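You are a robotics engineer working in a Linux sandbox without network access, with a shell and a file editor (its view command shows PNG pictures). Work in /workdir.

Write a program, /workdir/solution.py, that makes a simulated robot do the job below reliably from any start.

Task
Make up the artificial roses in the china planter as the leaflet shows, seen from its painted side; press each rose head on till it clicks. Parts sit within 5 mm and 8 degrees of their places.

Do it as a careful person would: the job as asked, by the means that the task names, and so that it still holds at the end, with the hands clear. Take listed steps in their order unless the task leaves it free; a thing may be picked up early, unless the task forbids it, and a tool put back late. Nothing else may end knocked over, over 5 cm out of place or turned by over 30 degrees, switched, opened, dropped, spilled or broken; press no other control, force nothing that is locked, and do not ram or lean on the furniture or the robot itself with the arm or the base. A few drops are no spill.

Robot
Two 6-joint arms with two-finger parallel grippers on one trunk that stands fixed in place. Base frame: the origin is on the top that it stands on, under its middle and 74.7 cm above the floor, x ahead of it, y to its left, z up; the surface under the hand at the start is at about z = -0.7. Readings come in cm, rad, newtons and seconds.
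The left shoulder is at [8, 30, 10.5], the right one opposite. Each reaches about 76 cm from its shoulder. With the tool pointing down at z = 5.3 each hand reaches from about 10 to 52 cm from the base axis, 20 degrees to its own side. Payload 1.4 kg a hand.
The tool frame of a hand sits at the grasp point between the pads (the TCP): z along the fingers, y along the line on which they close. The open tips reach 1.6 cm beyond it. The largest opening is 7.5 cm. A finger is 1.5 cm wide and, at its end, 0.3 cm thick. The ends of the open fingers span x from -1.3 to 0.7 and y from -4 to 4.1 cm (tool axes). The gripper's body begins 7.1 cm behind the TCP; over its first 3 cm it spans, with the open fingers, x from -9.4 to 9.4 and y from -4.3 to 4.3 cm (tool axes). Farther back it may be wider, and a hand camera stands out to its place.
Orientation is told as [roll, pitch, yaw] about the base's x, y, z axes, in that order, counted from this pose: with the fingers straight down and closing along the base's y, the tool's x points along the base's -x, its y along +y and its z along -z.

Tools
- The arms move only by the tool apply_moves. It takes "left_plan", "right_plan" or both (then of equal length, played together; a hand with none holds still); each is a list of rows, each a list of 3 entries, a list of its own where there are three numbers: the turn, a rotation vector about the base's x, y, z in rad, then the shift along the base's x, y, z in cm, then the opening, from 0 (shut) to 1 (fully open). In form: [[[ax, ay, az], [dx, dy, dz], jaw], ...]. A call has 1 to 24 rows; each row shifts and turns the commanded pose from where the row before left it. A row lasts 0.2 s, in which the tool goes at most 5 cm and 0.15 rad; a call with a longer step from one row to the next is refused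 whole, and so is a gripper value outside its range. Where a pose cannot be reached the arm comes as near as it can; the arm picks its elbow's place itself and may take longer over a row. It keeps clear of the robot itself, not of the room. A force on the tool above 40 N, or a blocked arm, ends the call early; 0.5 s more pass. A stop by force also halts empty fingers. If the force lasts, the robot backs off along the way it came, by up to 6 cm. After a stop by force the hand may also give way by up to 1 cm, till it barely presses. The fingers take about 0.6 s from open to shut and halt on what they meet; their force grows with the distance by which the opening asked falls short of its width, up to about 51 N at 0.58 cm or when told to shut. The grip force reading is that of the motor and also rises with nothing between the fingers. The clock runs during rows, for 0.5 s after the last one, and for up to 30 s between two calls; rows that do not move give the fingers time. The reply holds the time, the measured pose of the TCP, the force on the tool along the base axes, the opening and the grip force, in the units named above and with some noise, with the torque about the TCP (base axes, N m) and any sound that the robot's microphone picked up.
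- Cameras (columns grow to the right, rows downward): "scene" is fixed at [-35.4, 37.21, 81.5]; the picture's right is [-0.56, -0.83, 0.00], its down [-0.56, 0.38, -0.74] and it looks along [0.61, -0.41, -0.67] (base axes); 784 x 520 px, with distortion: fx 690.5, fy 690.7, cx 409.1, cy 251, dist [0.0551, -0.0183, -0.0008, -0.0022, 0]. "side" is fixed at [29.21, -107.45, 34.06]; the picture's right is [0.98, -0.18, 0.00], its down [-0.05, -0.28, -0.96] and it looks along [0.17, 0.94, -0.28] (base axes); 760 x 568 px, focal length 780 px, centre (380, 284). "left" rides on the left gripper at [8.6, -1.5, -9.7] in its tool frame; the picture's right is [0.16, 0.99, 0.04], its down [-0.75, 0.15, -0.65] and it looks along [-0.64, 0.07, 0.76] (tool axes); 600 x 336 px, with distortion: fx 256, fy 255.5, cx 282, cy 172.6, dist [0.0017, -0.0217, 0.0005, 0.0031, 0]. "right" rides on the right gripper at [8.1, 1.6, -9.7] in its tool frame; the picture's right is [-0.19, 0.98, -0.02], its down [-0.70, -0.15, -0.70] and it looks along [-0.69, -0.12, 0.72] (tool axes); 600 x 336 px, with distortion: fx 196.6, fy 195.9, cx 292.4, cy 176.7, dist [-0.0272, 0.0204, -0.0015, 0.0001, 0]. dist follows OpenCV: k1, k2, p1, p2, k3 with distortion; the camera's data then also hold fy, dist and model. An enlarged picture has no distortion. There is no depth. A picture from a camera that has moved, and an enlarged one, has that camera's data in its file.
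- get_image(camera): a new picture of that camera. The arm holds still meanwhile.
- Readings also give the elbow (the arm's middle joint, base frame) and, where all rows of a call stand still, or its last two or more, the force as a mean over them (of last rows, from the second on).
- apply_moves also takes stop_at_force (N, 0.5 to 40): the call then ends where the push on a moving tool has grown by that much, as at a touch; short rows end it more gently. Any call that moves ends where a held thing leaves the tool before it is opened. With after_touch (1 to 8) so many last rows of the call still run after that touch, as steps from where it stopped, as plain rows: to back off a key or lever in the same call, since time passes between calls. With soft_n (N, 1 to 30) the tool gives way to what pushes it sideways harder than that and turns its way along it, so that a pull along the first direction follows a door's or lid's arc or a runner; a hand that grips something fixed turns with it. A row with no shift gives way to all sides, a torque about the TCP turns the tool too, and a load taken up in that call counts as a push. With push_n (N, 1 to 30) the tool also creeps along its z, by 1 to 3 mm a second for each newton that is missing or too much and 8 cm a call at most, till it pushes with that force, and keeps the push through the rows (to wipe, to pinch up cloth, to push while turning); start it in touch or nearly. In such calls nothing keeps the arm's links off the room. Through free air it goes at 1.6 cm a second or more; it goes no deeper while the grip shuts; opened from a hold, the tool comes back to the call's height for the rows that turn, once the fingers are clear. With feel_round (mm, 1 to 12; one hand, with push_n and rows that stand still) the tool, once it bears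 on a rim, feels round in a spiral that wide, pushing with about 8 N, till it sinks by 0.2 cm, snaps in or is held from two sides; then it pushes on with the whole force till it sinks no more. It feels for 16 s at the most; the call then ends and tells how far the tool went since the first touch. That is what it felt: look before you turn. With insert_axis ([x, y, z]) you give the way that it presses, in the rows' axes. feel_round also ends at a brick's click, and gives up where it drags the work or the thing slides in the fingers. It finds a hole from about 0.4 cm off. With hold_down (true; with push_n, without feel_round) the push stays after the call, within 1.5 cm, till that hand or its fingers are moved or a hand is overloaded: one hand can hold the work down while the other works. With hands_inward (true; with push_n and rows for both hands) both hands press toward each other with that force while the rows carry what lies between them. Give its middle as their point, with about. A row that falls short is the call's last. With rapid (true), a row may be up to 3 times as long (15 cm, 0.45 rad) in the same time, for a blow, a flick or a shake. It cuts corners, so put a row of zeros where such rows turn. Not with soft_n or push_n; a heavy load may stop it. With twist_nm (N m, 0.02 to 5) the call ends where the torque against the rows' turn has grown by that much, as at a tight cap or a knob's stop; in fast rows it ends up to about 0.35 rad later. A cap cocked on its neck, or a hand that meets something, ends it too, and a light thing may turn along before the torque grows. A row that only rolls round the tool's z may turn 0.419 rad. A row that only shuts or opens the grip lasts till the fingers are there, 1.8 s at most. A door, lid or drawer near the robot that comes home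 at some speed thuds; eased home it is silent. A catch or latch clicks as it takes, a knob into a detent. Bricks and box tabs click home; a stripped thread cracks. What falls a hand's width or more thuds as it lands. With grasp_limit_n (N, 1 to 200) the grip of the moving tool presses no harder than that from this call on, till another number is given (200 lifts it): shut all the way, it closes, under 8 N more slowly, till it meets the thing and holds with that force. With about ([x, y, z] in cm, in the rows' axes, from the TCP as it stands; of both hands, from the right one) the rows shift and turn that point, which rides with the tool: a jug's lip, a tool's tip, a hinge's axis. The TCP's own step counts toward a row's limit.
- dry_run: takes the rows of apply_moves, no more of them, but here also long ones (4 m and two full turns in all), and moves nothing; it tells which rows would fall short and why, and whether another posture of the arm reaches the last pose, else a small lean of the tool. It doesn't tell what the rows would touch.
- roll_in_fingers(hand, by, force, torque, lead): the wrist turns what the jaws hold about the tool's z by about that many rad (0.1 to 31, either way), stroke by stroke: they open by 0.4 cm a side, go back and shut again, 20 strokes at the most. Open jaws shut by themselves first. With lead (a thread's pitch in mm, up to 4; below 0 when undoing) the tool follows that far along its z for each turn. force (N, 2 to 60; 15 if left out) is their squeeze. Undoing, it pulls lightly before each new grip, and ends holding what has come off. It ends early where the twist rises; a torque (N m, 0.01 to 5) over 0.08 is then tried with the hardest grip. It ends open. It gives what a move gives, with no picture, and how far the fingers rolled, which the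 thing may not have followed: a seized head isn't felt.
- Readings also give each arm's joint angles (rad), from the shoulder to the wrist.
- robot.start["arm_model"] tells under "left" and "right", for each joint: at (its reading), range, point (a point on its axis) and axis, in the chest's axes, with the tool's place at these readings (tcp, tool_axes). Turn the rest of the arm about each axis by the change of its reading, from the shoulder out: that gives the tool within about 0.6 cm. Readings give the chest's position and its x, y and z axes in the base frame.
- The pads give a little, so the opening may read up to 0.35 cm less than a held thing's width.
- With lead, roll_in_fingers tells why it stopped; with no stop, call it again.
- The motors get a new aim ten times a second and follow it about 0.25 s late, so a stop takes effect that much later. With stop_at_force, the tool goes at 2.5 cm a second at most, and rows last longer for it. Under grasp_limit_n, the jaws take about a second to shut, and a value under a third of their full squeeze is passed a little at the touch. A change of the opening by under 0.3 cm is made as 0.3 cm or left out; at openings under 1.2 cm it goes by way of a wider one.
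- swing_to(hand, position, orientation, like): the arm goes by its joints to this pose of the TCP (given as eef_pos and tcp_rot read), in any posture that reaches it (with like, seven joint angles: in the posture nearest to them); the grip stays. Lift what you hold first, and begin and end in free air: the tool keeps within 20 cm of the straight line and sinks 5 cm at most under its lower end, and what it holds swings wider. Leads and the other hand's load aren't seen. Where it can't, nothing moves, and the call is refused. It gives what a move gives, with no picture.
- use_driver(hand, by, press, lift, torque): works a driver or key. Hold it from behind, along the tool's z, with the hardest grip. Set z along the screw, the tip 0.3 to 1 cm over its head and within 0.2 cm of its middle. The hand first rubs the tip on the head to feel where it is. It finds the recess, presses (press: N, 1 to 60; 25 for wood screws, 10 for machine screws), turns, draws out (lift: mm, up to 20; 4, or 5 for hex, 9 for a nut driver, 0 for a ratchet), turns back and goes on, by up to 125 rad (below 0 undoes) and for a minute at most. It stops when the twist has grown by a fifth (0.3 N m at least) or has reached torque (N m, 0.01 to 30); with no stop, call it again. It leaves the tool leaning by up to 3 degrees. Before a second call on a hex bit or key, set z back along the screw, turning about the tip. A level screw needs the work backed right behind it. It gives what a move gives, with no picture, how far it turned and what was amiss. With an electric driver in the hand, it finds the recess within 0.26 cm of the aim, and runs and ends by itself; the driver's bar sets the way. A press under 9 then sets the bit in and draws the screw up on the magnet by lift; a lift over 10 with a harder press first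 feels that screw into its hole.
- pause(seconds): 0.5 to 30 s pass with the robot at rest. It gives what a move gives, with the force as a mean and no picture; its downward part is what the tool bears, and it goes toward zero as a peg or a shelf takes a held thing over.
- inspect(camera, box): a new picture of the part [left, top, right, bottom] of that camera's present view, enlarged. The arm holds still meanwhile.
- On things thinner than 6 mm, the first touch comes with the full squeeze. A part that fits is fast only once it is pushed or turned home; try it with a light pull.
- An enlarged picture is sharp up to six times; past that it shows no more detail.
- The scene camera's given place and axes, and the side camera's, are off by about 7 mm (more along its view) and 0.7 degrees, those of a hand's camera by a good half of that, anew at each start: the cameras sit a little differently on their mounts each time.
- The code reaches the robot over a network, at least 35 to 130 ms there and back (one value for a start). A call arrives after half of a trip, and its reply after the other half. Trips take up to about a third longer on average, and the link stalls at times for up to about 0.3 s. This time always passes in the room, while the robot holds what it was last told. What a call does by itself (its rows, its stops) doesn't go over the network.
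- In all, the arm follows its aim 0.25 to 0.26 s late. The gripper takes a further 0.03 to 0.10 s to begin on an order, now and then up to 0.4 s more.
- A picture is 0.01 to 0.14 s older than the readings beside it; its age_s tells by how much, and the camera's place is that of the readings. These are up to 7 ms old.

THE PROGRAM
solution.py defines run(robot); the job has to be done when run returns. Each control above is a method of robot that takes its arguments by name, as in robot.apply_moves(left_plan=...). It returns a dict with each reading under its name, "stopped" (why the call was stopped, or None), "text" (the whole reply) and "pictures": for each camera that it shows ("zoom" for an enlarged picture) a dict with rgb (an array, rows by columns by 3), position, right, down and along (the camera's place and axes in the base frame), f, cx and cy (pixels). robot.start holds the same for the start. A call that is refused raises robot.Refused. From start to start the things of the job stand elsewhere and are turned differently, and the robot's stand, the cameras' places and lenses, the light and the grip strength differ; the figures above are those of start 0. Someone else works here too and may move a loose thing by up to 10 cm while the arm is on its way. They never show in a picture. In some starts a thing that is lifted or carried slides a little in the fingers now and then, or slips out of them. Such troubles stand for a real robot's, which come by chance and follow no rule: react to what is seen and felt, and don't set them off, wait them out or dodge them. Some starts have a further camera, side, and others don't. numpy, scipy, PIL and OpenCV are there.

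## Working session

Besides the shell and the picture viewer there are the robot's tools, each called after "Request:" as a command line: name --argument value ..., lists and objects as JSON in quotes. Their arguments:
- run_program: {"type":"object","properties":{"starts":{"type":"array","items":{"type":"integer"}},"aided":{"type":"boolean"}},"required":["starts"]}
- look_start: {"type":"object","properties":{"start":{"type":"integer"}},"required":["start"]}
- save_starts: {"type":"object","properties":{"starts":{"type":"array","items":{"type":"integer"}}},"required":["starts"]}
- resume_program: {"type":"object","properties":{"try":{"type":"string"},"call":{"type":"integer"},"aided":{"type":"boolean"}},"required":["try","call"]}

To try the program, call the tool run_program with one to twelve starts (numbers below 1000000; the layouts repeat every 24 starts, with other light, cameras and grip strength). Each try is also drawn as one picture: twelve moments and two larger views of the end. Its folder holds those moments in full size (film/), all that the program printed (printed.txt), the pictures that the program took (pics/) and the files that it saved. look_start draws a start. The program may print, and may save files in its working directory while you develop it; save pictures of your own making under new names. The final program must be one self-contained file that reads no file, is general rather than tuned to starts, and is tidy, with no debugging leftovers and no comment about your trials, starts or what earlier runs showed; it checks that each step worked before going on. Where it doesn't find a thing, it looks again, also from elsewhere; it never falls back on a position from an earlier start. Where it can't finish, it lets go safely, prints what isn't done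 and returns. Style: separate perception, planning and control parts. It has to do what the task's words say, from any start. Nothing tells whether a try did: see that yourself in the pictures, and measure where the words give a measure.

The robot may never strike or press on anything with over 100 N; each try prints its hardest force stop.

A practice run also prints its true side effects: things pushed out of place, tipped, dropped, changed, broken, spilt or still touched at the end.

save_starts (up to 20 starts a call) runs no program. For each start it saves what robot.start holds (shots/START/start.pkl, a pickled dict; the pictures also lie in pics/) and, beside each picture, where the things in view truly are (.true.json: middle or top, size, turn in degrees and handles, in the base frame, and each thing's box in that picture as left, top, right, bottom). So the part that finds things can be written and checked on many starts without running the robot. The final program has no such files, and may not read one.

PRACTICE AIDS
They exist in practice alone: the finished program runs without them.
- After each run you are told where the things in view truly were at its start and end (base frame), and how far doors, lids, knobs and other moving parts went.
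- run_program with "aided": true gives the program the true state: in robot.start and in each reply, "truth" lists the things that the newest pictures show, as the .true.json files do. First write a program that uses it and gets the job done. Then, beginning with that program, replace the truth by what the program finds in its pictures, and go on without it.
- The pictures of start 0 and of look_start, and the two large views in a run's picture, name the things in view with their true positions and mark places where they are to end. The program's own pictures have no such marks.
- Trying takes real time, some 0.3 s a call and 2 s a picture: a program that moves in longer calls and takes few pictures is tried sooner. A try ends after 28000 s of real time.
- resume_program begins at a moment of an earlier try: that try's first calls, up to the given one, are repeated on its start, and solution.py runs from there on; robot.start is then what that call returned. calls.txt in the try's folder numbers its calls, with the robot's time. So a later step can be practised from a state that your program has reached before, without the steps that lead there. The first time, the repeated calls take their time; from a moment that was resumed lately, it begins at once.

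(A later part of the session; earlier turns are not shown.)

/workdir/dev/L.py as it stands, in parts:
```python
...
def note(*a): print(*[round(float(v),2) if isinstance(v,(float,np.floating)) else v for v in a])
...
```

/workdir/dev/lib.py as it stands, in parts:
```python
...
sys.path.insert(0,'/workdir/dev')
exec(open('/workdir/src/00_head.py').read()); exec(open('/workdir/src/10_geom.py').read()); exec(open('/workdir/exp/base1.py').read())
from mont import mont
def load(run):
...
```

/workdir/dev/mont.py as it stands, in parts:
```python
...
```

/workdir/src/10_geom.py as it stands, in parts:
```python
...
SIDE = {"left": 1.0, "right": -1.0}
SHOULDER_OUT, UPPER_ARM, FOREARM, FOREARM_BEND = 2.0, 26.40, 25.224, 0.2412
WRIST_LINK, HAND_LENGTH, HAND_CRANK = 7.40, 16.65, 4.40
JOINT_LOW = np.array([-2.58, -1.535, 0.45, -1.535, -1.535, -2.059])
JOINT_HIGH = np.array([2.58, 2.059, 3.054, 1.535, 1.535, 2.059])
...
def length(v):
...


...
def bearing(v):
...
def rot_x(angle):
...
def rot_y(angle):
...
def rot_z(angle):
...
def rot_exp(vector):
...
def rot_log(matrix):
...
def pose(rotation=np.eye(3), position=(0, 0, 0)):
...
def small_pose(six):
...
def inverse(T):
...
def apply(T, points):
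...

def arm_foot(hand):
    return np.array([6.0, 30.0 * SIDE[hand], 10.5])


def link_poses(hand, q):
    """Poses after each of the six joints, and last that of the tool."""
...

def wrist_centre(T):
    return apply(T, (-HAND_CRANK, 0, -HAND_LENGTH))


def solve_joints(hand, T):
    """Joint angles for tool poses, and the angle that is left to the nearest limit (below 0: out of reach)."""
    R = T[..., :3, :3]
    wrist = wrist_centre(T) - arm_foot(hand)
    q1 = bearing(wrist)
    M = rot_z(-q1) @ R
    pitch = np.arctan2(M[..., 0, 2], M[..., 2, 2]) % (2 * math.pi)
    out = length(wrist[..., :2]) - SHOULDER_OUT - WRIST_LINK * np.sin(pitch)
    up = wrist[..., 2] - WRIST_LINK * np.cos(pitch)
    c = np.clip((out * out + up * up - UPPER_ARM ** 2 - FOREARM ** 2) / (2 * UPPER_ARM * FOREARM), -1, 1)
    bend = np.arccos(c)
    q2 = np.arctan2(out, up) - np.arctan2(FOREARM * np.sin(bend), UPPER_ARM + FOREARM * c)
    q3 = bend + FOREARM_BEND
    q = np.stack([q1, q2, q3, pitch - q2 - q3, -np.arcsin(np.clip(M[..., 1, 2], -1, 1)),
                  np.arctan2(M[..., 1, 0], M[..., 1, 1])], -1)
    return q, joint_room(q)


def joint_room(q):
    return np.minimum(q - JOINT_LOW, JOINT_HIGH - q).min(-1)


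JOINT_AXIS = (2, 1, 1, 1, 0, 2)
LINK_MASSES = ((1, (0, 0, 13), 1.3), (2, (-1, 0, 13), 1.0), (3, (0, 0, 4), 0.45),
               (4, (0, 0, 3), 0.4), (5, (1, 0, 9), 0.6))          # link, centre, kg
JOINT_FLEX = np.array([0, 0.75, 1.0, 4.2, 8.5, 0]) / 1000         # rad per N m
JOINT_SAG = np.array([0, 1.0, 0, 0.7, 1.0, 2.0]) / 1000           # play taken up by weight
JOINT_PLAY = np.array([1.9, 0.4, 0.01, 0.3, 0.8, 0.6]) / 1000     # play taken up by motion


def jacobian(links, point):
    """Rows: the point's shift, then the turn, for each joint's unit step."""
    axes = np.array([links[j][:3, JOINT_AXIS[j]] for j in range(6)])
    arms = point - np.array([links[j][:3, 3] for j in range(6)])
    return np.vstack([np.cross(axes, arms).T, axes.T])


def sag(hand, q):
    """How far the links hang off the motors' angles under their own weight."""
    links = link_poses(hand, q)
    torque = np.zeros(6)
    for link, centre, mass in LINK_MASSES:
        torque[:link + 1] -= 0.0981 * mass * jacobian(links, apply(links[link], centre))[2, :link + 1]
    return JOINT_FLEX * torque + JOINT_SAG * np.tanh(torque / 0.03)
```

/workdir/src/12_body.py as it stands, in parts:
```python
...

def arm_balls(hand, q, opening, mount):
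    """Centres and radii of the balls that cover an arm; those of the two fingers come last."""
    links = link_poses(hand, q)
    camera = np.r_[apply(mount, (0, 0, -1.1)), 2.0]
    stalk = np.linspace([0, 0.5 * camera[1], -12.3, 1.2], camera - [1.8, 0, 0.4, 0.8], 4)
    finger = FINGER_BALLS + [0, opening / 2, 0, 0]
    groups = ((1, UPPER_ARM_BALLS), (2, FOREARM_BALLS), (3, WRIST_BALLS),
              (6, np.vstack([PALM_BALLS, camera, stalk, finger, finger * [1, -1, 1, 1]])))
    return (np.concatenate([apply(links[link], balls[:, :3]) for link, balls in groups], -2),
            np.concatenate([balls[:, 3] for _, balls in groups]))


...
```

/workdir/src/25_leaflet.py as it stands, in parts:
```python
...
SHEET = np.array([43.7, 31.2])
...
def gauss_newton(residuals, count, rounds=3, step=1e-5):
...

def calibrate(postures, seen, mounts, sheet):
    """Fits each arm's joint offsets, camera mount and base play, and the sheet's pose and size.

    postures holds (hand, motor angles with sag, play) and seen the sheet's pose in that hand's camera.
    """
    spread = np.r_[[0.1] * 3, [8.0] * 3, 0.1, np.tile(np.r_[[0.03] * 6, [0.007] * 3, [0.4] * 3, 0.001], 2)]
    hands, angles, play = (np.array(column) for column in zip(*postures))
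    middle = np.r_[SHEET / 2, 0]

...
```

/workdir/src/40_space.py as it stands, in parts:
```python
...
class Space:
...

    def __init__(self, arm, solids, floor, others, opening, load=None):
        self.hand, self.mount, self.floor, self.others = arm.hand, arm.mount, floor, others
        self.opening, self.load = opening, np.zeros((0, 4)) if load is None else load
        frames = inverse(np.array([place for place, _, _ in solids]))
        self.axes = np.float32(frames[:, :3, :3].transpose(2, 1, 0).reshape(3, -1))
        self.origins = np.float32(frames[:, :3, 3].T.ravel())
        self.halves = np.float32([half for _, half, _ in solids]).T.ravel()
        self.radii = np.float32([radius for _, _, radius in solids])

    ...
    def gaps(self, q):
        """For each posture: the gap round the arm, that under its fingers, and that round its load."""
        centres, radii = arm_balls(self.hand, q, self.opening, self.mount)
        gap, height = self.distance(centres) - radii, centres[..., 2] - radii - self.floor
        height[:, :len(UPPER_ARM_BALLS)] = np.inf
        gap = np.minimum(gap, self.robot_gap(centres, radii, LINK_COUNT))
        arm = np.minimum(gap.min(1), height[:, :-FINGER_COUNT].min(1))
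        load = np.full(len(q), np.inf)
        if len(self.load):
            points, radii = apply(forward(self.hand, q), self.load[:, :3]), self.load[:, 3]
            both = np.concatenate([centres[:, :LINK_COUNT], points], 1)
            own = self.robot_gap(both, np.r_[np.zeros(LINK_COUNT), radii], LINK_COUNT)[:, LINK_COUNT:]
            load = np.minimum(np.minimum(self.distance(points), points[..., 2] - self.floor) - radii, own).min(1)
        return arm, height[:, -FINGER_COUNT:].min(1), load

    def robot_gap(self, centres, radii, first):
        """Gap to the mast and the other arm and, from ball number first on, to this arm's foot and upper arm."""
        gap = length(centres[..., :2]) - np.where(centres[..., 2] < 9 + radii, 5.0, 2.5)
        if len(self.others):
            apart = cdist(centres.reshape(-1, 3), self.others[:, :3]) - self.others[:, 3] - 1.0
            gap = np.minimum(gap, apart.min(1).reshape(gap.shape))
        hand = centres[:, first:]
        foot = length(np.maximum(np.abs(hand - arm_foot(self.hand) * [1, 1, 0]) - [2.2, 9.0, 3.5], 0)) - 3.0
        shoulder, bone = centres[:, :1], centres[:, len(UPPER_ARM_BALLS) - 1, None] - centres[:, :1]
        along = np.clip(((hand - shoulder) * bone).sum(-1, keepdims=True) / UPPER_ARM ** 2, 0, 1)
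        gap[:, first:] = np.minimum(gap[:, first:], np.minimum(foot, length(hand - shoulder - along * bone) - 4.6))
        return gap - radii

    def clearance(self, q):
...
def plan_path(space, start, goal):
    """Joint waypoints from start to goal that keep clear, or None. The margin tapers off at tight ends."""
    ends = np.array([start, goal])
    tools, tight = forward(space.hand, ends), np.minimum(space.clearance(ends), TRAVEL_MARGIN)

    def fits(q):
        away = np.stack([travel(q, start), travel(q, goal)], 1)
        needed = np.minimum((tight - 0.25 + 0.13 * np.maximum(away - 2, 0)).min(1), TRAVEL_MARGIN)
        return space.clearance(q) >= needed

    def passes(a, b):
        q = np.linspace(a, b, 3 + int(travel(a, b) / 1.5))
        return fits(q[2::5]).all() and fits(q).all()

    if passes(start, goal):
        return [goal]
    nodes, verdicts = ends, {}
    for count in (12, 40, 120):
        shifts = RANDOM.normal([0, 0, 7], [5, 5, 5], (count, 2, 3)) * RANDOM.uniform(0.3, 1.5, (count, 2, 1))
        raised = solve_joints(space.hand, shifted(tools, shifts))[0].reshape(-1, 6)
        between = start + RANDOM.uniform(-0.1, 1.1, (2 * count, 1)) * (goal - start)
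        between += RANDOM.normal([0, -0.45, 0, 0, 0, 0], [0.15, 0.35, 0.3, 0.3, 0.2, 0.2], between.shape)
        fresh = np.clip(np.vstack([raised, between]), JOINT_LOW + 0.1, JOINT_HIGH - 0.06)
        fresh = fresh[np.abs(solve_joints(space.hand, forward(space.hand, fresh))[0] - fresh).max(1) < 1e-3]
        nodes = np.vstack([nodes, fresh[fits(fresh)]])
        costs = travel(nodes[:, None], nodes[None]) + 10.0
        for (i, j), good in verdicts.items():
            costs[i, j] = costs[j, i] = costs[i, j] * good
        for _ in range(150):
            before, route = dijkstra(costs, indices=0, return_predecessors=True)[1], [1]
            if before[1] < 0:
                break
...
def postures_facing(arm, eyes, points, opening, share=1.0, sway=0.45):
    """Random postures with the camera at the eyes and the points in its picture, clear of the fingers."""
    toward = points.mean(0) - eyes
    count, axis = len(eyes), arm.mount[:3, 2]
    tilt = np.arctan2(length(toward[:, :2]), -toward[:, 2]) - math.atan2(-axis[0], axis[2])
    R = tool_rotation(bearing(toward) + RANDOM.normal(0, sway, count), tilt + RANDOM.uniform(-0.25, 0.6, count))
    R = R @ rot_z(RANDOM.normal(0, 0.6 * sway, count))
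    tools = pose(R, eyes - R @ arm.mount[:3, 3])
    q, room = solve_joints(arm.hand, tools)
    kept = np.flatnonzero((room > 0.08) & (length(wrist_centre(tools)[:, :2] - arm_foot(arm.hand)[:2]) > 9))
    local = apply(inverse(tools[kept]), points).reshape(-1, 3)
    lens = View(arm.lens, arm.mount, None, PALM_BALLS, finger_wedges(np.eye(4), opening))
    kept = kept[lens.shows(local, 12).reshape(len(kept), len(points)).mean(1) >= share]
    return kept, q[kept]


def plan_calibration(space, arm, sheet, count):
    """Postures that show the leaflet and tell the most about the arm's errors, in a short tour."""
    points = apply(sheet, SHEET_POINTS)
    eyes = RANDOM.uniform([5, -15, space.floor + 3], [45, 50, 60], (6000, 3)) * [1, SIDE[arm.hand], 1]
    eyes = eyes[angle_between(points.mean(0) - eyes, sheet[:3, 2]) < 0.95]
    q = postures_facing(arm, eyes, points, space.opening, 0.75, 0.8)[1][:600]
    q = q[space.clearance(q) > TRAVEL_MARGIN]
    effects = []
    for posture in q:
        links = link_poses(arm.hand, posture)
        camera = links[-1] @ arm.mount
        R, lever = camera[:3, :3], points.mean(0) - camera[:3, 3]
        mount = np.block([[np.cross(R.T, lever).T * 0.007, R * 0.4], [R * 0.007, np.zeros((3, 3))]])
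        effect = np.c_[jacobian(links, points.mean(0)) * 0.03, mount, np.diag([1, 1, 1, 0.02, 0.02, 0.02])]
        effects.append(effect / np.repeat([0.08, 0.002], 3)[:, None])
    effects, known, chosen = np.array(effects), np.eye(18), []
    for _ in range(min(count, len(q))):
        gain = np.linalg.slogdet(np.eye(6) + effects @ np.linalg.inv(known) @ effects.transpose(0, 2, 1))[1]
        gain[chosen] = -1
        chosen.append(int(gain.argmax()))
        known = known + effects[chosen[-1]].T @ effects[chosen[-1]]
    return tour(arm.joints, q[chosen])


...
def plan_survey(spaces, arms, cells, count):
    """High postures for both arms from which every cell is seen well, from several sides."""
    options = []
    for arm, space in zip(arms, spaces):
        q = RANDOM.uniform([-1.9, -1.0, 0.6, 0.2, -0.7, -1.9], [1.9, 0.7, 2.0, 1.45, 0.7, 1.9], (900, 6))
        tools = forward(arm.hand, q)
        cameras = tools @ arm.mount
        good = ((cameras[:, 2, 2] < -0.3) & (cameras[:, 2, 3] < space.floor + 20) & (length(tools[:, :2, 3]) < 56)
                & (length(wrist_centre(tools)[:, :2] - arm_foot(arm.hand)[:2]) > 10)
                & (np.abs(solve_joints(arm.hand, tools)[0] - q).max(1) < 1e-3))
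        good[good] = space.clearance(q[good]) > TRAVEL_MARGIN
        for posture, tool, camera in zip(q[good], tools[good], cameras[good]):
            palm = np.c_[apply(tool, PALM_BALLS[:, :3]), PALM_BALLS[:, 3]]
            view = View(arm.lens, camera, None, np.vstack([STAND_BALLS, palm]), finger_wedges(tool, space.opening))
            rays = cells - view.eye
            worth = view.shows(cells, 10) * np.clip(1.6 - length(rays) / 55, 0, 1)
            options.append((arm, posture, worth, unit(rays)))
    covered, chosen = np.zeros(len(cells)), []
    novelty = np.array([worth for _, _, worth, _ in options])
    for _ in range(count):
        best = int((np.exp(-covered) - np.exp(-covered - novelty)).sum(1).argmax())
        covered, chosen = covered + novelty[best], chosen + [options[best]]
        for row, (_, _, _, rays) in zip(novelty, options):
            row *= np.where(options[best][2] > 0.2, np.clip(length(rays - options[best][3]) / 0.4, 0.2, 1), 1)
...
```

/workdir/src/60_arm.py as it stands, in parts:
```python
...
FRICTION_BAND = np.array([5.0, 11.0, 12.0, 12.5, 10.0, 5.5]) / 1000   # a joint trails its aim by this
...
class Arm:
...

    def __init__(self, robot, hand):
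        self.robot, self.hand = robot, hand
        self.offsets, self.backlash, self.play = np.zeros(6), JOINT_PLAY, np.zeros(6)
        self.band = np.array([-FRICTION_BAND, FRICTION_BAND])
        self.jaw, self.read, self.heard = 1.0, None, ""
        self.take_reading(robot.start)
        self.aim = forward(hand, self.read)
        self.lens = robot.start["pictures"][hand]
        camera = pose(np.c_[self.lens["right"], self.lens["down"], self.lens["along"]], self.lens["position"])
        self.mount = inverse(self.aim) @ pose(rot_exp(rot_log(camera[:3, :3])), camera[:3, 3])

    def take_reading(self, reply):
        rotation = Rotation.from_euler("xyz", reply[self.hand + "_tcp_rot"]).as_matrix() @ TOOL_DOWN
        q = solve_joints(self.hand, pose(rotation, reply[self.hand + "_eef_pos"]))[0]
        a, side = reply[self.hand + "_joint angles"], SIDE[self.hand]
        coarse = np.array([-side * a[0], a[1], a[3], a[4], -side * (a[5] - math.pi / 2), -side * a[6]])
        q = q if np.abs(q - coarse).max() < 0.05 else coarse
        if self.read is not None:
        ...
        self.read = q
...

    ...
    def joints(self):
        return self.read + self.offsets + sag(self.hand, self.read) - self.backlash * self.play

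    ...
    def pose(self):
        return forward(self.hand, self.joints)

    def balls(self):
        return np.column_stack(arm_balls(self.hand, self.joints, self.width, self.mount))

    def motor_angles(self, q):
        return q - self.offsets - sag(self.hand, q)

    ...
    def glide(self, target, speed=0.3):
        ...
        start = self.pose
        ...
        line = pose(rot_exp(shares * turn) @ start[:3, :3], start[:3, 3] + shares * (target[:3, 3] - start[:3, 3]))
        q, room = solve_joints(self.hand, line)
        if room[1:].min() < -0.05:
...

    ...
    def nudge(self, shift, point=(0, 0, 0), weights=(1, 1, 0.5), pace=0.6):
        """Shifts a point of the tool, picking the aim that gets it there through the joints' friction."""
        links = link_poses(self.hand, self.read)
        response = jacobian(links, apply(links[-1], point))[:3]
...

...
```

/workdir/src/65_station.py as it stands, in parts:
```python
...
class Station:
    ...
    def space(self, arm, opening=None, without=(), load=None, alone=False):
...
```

View /tmp/m.png

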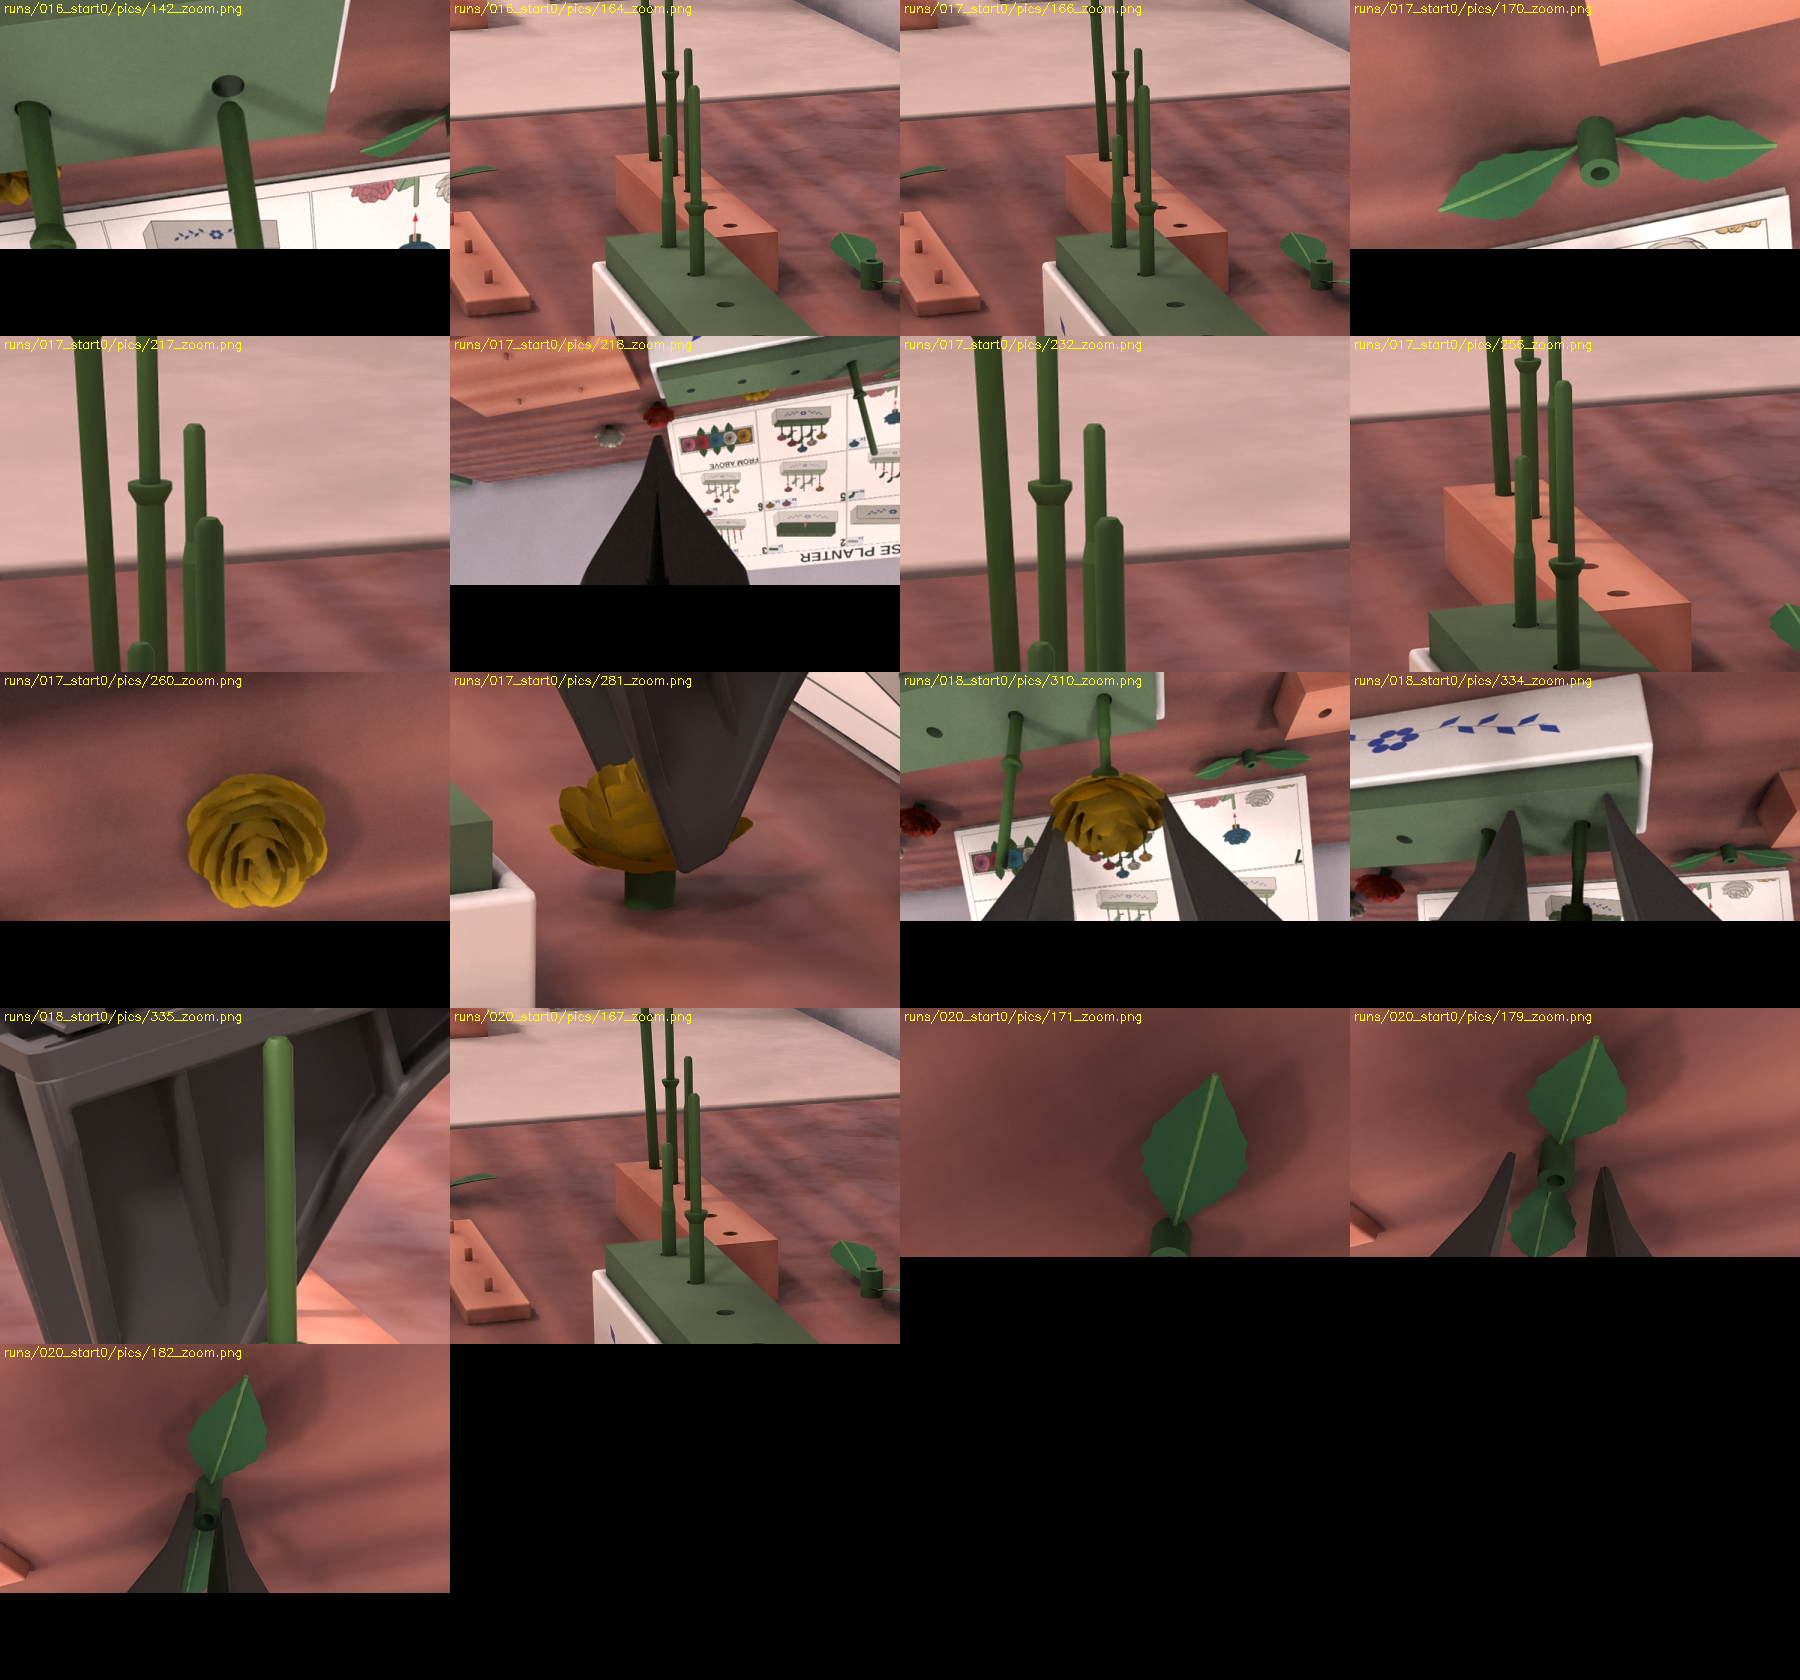

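```bash
cd /workdir && python3 - <<'E'
import re
def sub(f,a,b,n=1):
    s=open(f).read(); assert a in s,(f,a); open(f,'w').write(s.replace(a,b) if n==0 else s.replace(a,b,n))
f='src/10_geom.py'; s=open(f).read()
i=s.index('def arm_foot'); j=s.index('JOINT_AXIS =')
s=s[:i]+'''def wrist_centre(T):
    return apply(T, (-HAND_CRANK, 0, -HAND_LENGTH))


class Chain:
    """An arm's links. Offsets are what its joint angles have more than the motors' readings."""

    def __init__(self, foot, offsets=0.0):
        self.foot, self.offsets = np.array(foot, float), offsets
        self.low, self.high = JOINT_LOW + offsets, JOINT_HIGH + offsets

    def links(self, q):
        """Poses after each of the six joints, and last that of the tool."""
        q = np.moveaxis(np.asarray(q, float), -1, 0)
        steps = (pose(rot_y(q[1]), (SHOULDER_OUT, 0, 0)), pose(rot_y(q[2] - FOREARM_BEND), (0, 0, UPPER_ARM)),
                 pose(rot_y(q[3] + FOREARM_BEND), (0, 0, FOREARM)), pose(rot_x(q[4]), (0, 0, WRIST_LINK)),
                 pose(rot_z(q[5])), pose(position=(HAND_CRANK, 0, HAND_LENGTH)))
        links = [pose(rot_z(q[0]), self.foot)]
        for step in steps:
            links.append(links[-1] @ step)
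        return links

    def forward(self, q):
        return self.links(q)[-1]

    def solve(self, T):
        """Joint angles for tool poses, and the angle that is left to the nearest limit (below 0: out of reach)."""
        wrist = wrist_centre(T) - self.foot
        q1 = bearing(wrist)
        M = rot_z(-q1) @ T[..., :3, :3]
        pitch = np.arctan2(M[..., 0, 2], M[..., 2, 2]) % (2 * math.pi)
        out = length(wrist[..., :2]) - SHOULDER_OUT - WRIST_LINK * np.sin(pitch)
        up = wrist[..., 2] - WRIST_LINK * np.cos(pitch)
        c = np.clip((out * out + up * up - UPPER_ARM ** 2 - FOREARM ** 2) / (2 * UPPER_ARM * FOREARM), -1, 1)
        bend = np.arccos(c)
        q2 = np.arctan2(out, up) - np.arctan2(FOREARM * np.sin(bend), UPPER_ARM + FOREARM * c)
        q3 = bend + FOREARM_BEND
        q = np.stack([q1, q2, q3, pitch - q2 - q3, -np.arcsin(np.clip(M[..., 1, 2], -1, 1)),
                      np.arctan2(M[..., 1, 0], M[..., 1, 1])], -1)
        room = np.minimum(q - self.low, self.high - q).min(-1)
        return q, np.minimum(room, (length(wrist[..., :2]) - 6) / 30)

    def is_usual(self, q, room):
        """Whether postures are those that the arm takes by itself for their poses, with room to its limits."""
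        solved, left = self.solve(self.forward(q))
        return (np.abs(solved - q).max(-1) < 1e-3) & (left > room)


MOTORS = {hand: Chain((6.0, 30.0 * side, 10.5)) for hand, side in SIDE.items()}
'''+s[j:]
s=s.replace('def sag(hand, q):','def sag(q):').replace('links = link_poses(hand, q)\n    torque','links = MOTORS["left"].links(q)\n    torque')
open(f,'w').write(s)
f='src/12_body.py'
sub(f,'def arm_balls(hand, q, opening, mount):','def arm_balls(links, opening, mount):'); sub(f,'    links = link_poses(hand, q)\n','')
f='src/25_leaflet.py'; s=open(f).read()
i=s.index('def calibrate(')
s=s[:i]+'''REST_POSTURE = np.array([0.0, 0.44, 1.31, 1.39, 0.0, 0.0])
ARM_ERRORS = np.r_[[0.008] * 3, 0.06, 0.03, 0.03, [0.007] * 3, 0.35, 0.35, 0.7, [0.3] * 3, 0.001, [0.003] * 6]


class Calibration:
    """How an arm differs from its readings: joint offsets, camera mount, foot, base play and joint gains."""

    def __init__(self, hand, given_mount, errors=0 * ARM_ERRORS):
        motors, wrist = MOTORS[hand], np.r_[0, 0, 0, errors[3:6]]
        shift = (motors.forward(REST_POSTURE) - motors.forward(REST_POSTURE + wrist))[:3, 3]
        self.chain = Chain(motors.foot + shift + errors[12:15], errors[:6])
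        self.mount = given_mount @ small_pose(errors[6:12])
        self.backlash, self.gains = np.abs(JOINT_PLAY + np.r_[errors[15], np.zeros(5)]), errors[16:]

    def bias(self, q):
        return self.chain.offsets + self.gains * (q - REST_POSTURE)


def calibrate(postures, seen, mounts, sheet):
    """Fits each arm's errors, and the sheet's pose and size.

    postures holds (hand, motor angles with sag, play) and seen the sheet's pose in that hand's camera.
    """
    spread = np.r_[[0.1] * 3, [8.0] * 3, 0.1, ARM_ERRORS, ARM_ERRORS]
    hands, angles, play = (np.array(column) for column in zip(*postures))
    middle = np.r_[SHEET / 2, 0]

    def unpack(x):
        return {hand: Calibration(hand, mounts[hand], own) for hand, own in zip(SIDE, x[7:].reshape(2, -1))}

    def errors(x):
        measured, rows = np.array(seen), np.zeros((len(seen), 6))
        measured[:, :3, 3] *= 1 + x[6]
        for hand, arm in unpack(x).items():
            own = hands == hand
            cameras = arm.chain.forward(angles[own] + arm.bias(angles[own]) - arm.backlash * play[own]) @ arm.mount
            miss = inverse(sheet @ small_pose(x[:6])) @ cameras @ measured[own]
            rows[own] = np.c_[rot_log(miss[:, :3, :3]) / 0.002, (apply(miss, middle) - middle) / 0.08]
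        return rows

    weights = np.ones((len(seen), 1))
    for _ in range(3):
        x = gauss_newton(lambda x: np.r_[(weights * errors(x)).ravel(), x / spread], len(spread))
        misfit = np.sqrt((errors(x) ** 2).mean(1, keepdims=True))
        weights = 1 / np.maximum(misfit / 1.6, 1) ** 2
    note("misfit", np.sort(misfit.ravel())[[len(misfit) // 2, -2, -1]], len(misfit), x[7:13] * 1000, x[29:35] * 1000)
    return unpack(x), sheet @ small_pose(x[:6]), 1 + x[6]
'''
open(f,'w').write(s)
f='src/40_space.py'
sub(f,'self.hand, self.mount, self.floor, self.others = arm.hand, arm.mount, floor, others','self.chain, self.mount, self.floor, self.others = arm.chain, arm.mount, floor, others')
sub(f,'centres, radii = arm_balls(self.hand, q, self.opening, self.mount)','links = self.chain.links(q)\n        centres, radii = arm_balls(links, self.opening, self.mount)')
sub(f,'apply(forward(self.hand, q), self.load','apply(links[-1], self.load'); sub(f,'arm_foot(self.hand)','self.chain.foot')
sub(f,'forward(space.hand, ends)','space.chain.forward(ends)'); sub(f,'solve_joints(space.hand, shifted','space.chain.solve(shifted')
sub(f,'JOINT_LOW + 0.1, JOINT_HIGH - 0.06','space.chain.low + 0.1, space.chain.high - 0.06')
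sub(f,'fresh[np.abs(solve_joints(space.hand, forward(space.hand, fresh))[0] - fresh).max(1) < 1e-3]','fresh[space.chain.is_usual(fresh, 0.05)]')
sub(f,'return space.clearance(q) >= needed','return (space.clearance(q) >= needed) & (space.chain.is_usual(q, -0.05) | (away.min(1) < 5))')
sub(f,'solve_joints(arm.hand, tools)\n    kept = np.flatnonzero((room > 0.08) & (length(wrist_centre(tools)[:, :2] - arm_foot(arm.hand)[:2]) > 9))','arm.chain.solve(tools)\n    kept = np.flatnonzero(room > 0.08)')
sub(f,'link_poses(arm.hand, posture)','arm.chain.links(posture)'); sub(f,'forward(arm.hand, q)','arm.chain.forward(q)')
sub(f,'''& (length(wrist_centre(tools)[:, :2] - arm_foot(arm.hand)[:2]) > 10)
                & (np.abs(solve_joints(arm.hand, tools)[0] - q).max(1) < 1e-3))''','& arm.chain.is_usual(q, 0.08))')
f='src/60_arm.py'; s=open(f).read()
i=s.index('    def __init__'); j=s.index('    def take_reading')
s=s[:i]+'''    def __init__(self, robot, hand):
        self.robot, self.hand, self.motors = robot, hand, MOTORS[hand]
        self.band, self.play = np.array([-FRICTION_BAND, FRICTION_BAND]), np.zeros(6)
        self.jaw, self.read, self.heard = 1.0, None, ""
        self.take_reading(robot.start)
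        self.aim = self.motors.forward(self.read)
        self.lens = robot.start["pictures"][hand]
        axes = rot_exp(rot_log(np.c_[self.lens["right"], self.lens["down"], self.lens["along"]]))
        self.given_mount = inverse(self.aim) @ pose(axes, self.lens["position"])
        self.adopt(Calibration(hand, self.given_mount))

    def adopt(self, calibration):
        self.chain, self.mount = calibration.chain, calibration.mount
        self.bias, self.backlash = calibration.bias, calibration.backlash

'''+s[j:]
s=s.replace('self.read + self.offsets + sag(self.hand, self.read)','self.read + self.bias(self.read) + sag(self.read)').replace('forward(self.hand, self.joints)','self.chain.forward(self.joints)')
s=s.replace('arm_balls(self.hand, self.joints,','arm_balls(self.chain.links(self.joints),').replace('q - self.offsets - sag(self.hand, q)','q - self.bias(q) - sag(q)')
s=s.replace('solve_joints(self.hand, line)','self.chain.solve(line)').replace('solve_joints(self.hand, ','self.motors.solve(').replace('forward(self.hand, ','self.motors.forward(').replace('link_poses(self.hand, ','self.motors.links(')
open(f,'w').write(s)
E
python3 - <<'E'
import json,glob
t=json.load(open('/workdir/shots/21/pics/000_scene.true.json'))
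print({k:v for k,v in t.items() if k!='things'})
for x in t['things']:
    if any(k in x['name'] for k in ('leaflet','rose','planter')) : print(x)
names=set()
for f in glob.glob('/workdir/shots/*/pics/*.true.json'):
    for x in json.load(open(f))['things']: names.add(x['name'])
print(names)
E
python3 dev/mont.py /tmp/m.png 3 600 shots/{8,13,21,1,17,22}/pics/000_scene.png
```

```text
{'time_s': 0.0}
{'name': 'china planter', 'centre': [37.1, -8.6, 2.5], 'size': [27.9, 6.9, 6.0], 'yaw': -99.0, 'tilt': 0, 'foot_top_z': [-0.5, 5.5], 'box': [382, 180, 446, 294]}
{'name': 'blue rose head', 'centre': [21.3, -36.5, 1.3], 'size': [5.0, 5.0, 3.6], 'yaw': 91.0, 'tilt': 0, 'foot_top_z': [-0.5, 3.1], 'box': [393, 356, 420, 383]}
{'name': 'pink rose head', 'centre': [38.5, -55.2, 1.3], 'size': [5.0, 5.0, 3.6], 'yaw': -3.0, 'tilt': 0, 'foot_top_z': [-0.5, 3.1], 'box': [522, 398, 552, 429]}
{'name': 'red rose head', 'centre': [13.1, -48.8, 1.3], 'size': [5.0, 5.0, 3.6], 'yaw': -105.0, 'tilt': 0, 'foot_top_z': [-0.5, 3.1], 'box': [383, 436, 414, 468]}
{'name': 'white rose head', 'centre': [44.9, -28.6, 1.2], 'size': [5.0, 5.0, 3.6], 'yaw': -13.0, 'tilt': 46, 'foot_top_z': [-2.6, 5.0], 'box': [473, 279, 497, 297]}
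{'name': 'yellow rose head', 'centre': [47.6, -17.9, 1.3], 'size': [5.0, 5.0, 3.6], 'yaw': 51.0, 'tilt': 0, 'foot_top_z': [-0.5, 3.1]}
{'name': 'rose planter leaflet', 'centre': [64.2, -13.8, 12.3], 'size': [40.6, 18.6, 25.7], 'yaw': -92.0, 'tilt': 0, 'foot_top_z': [-0.5, 25.1], 'box': [443, 71, 628, 293]}
{'stem block', 'red rose head', 'china planter', 'blue rose head', 'white rose head', 'yellow rose head', 'long flower stem', 'pink rose head', 'rose planter leaflet', 'leaf pair', 'medium flower stem', 'short flower stem'}
```

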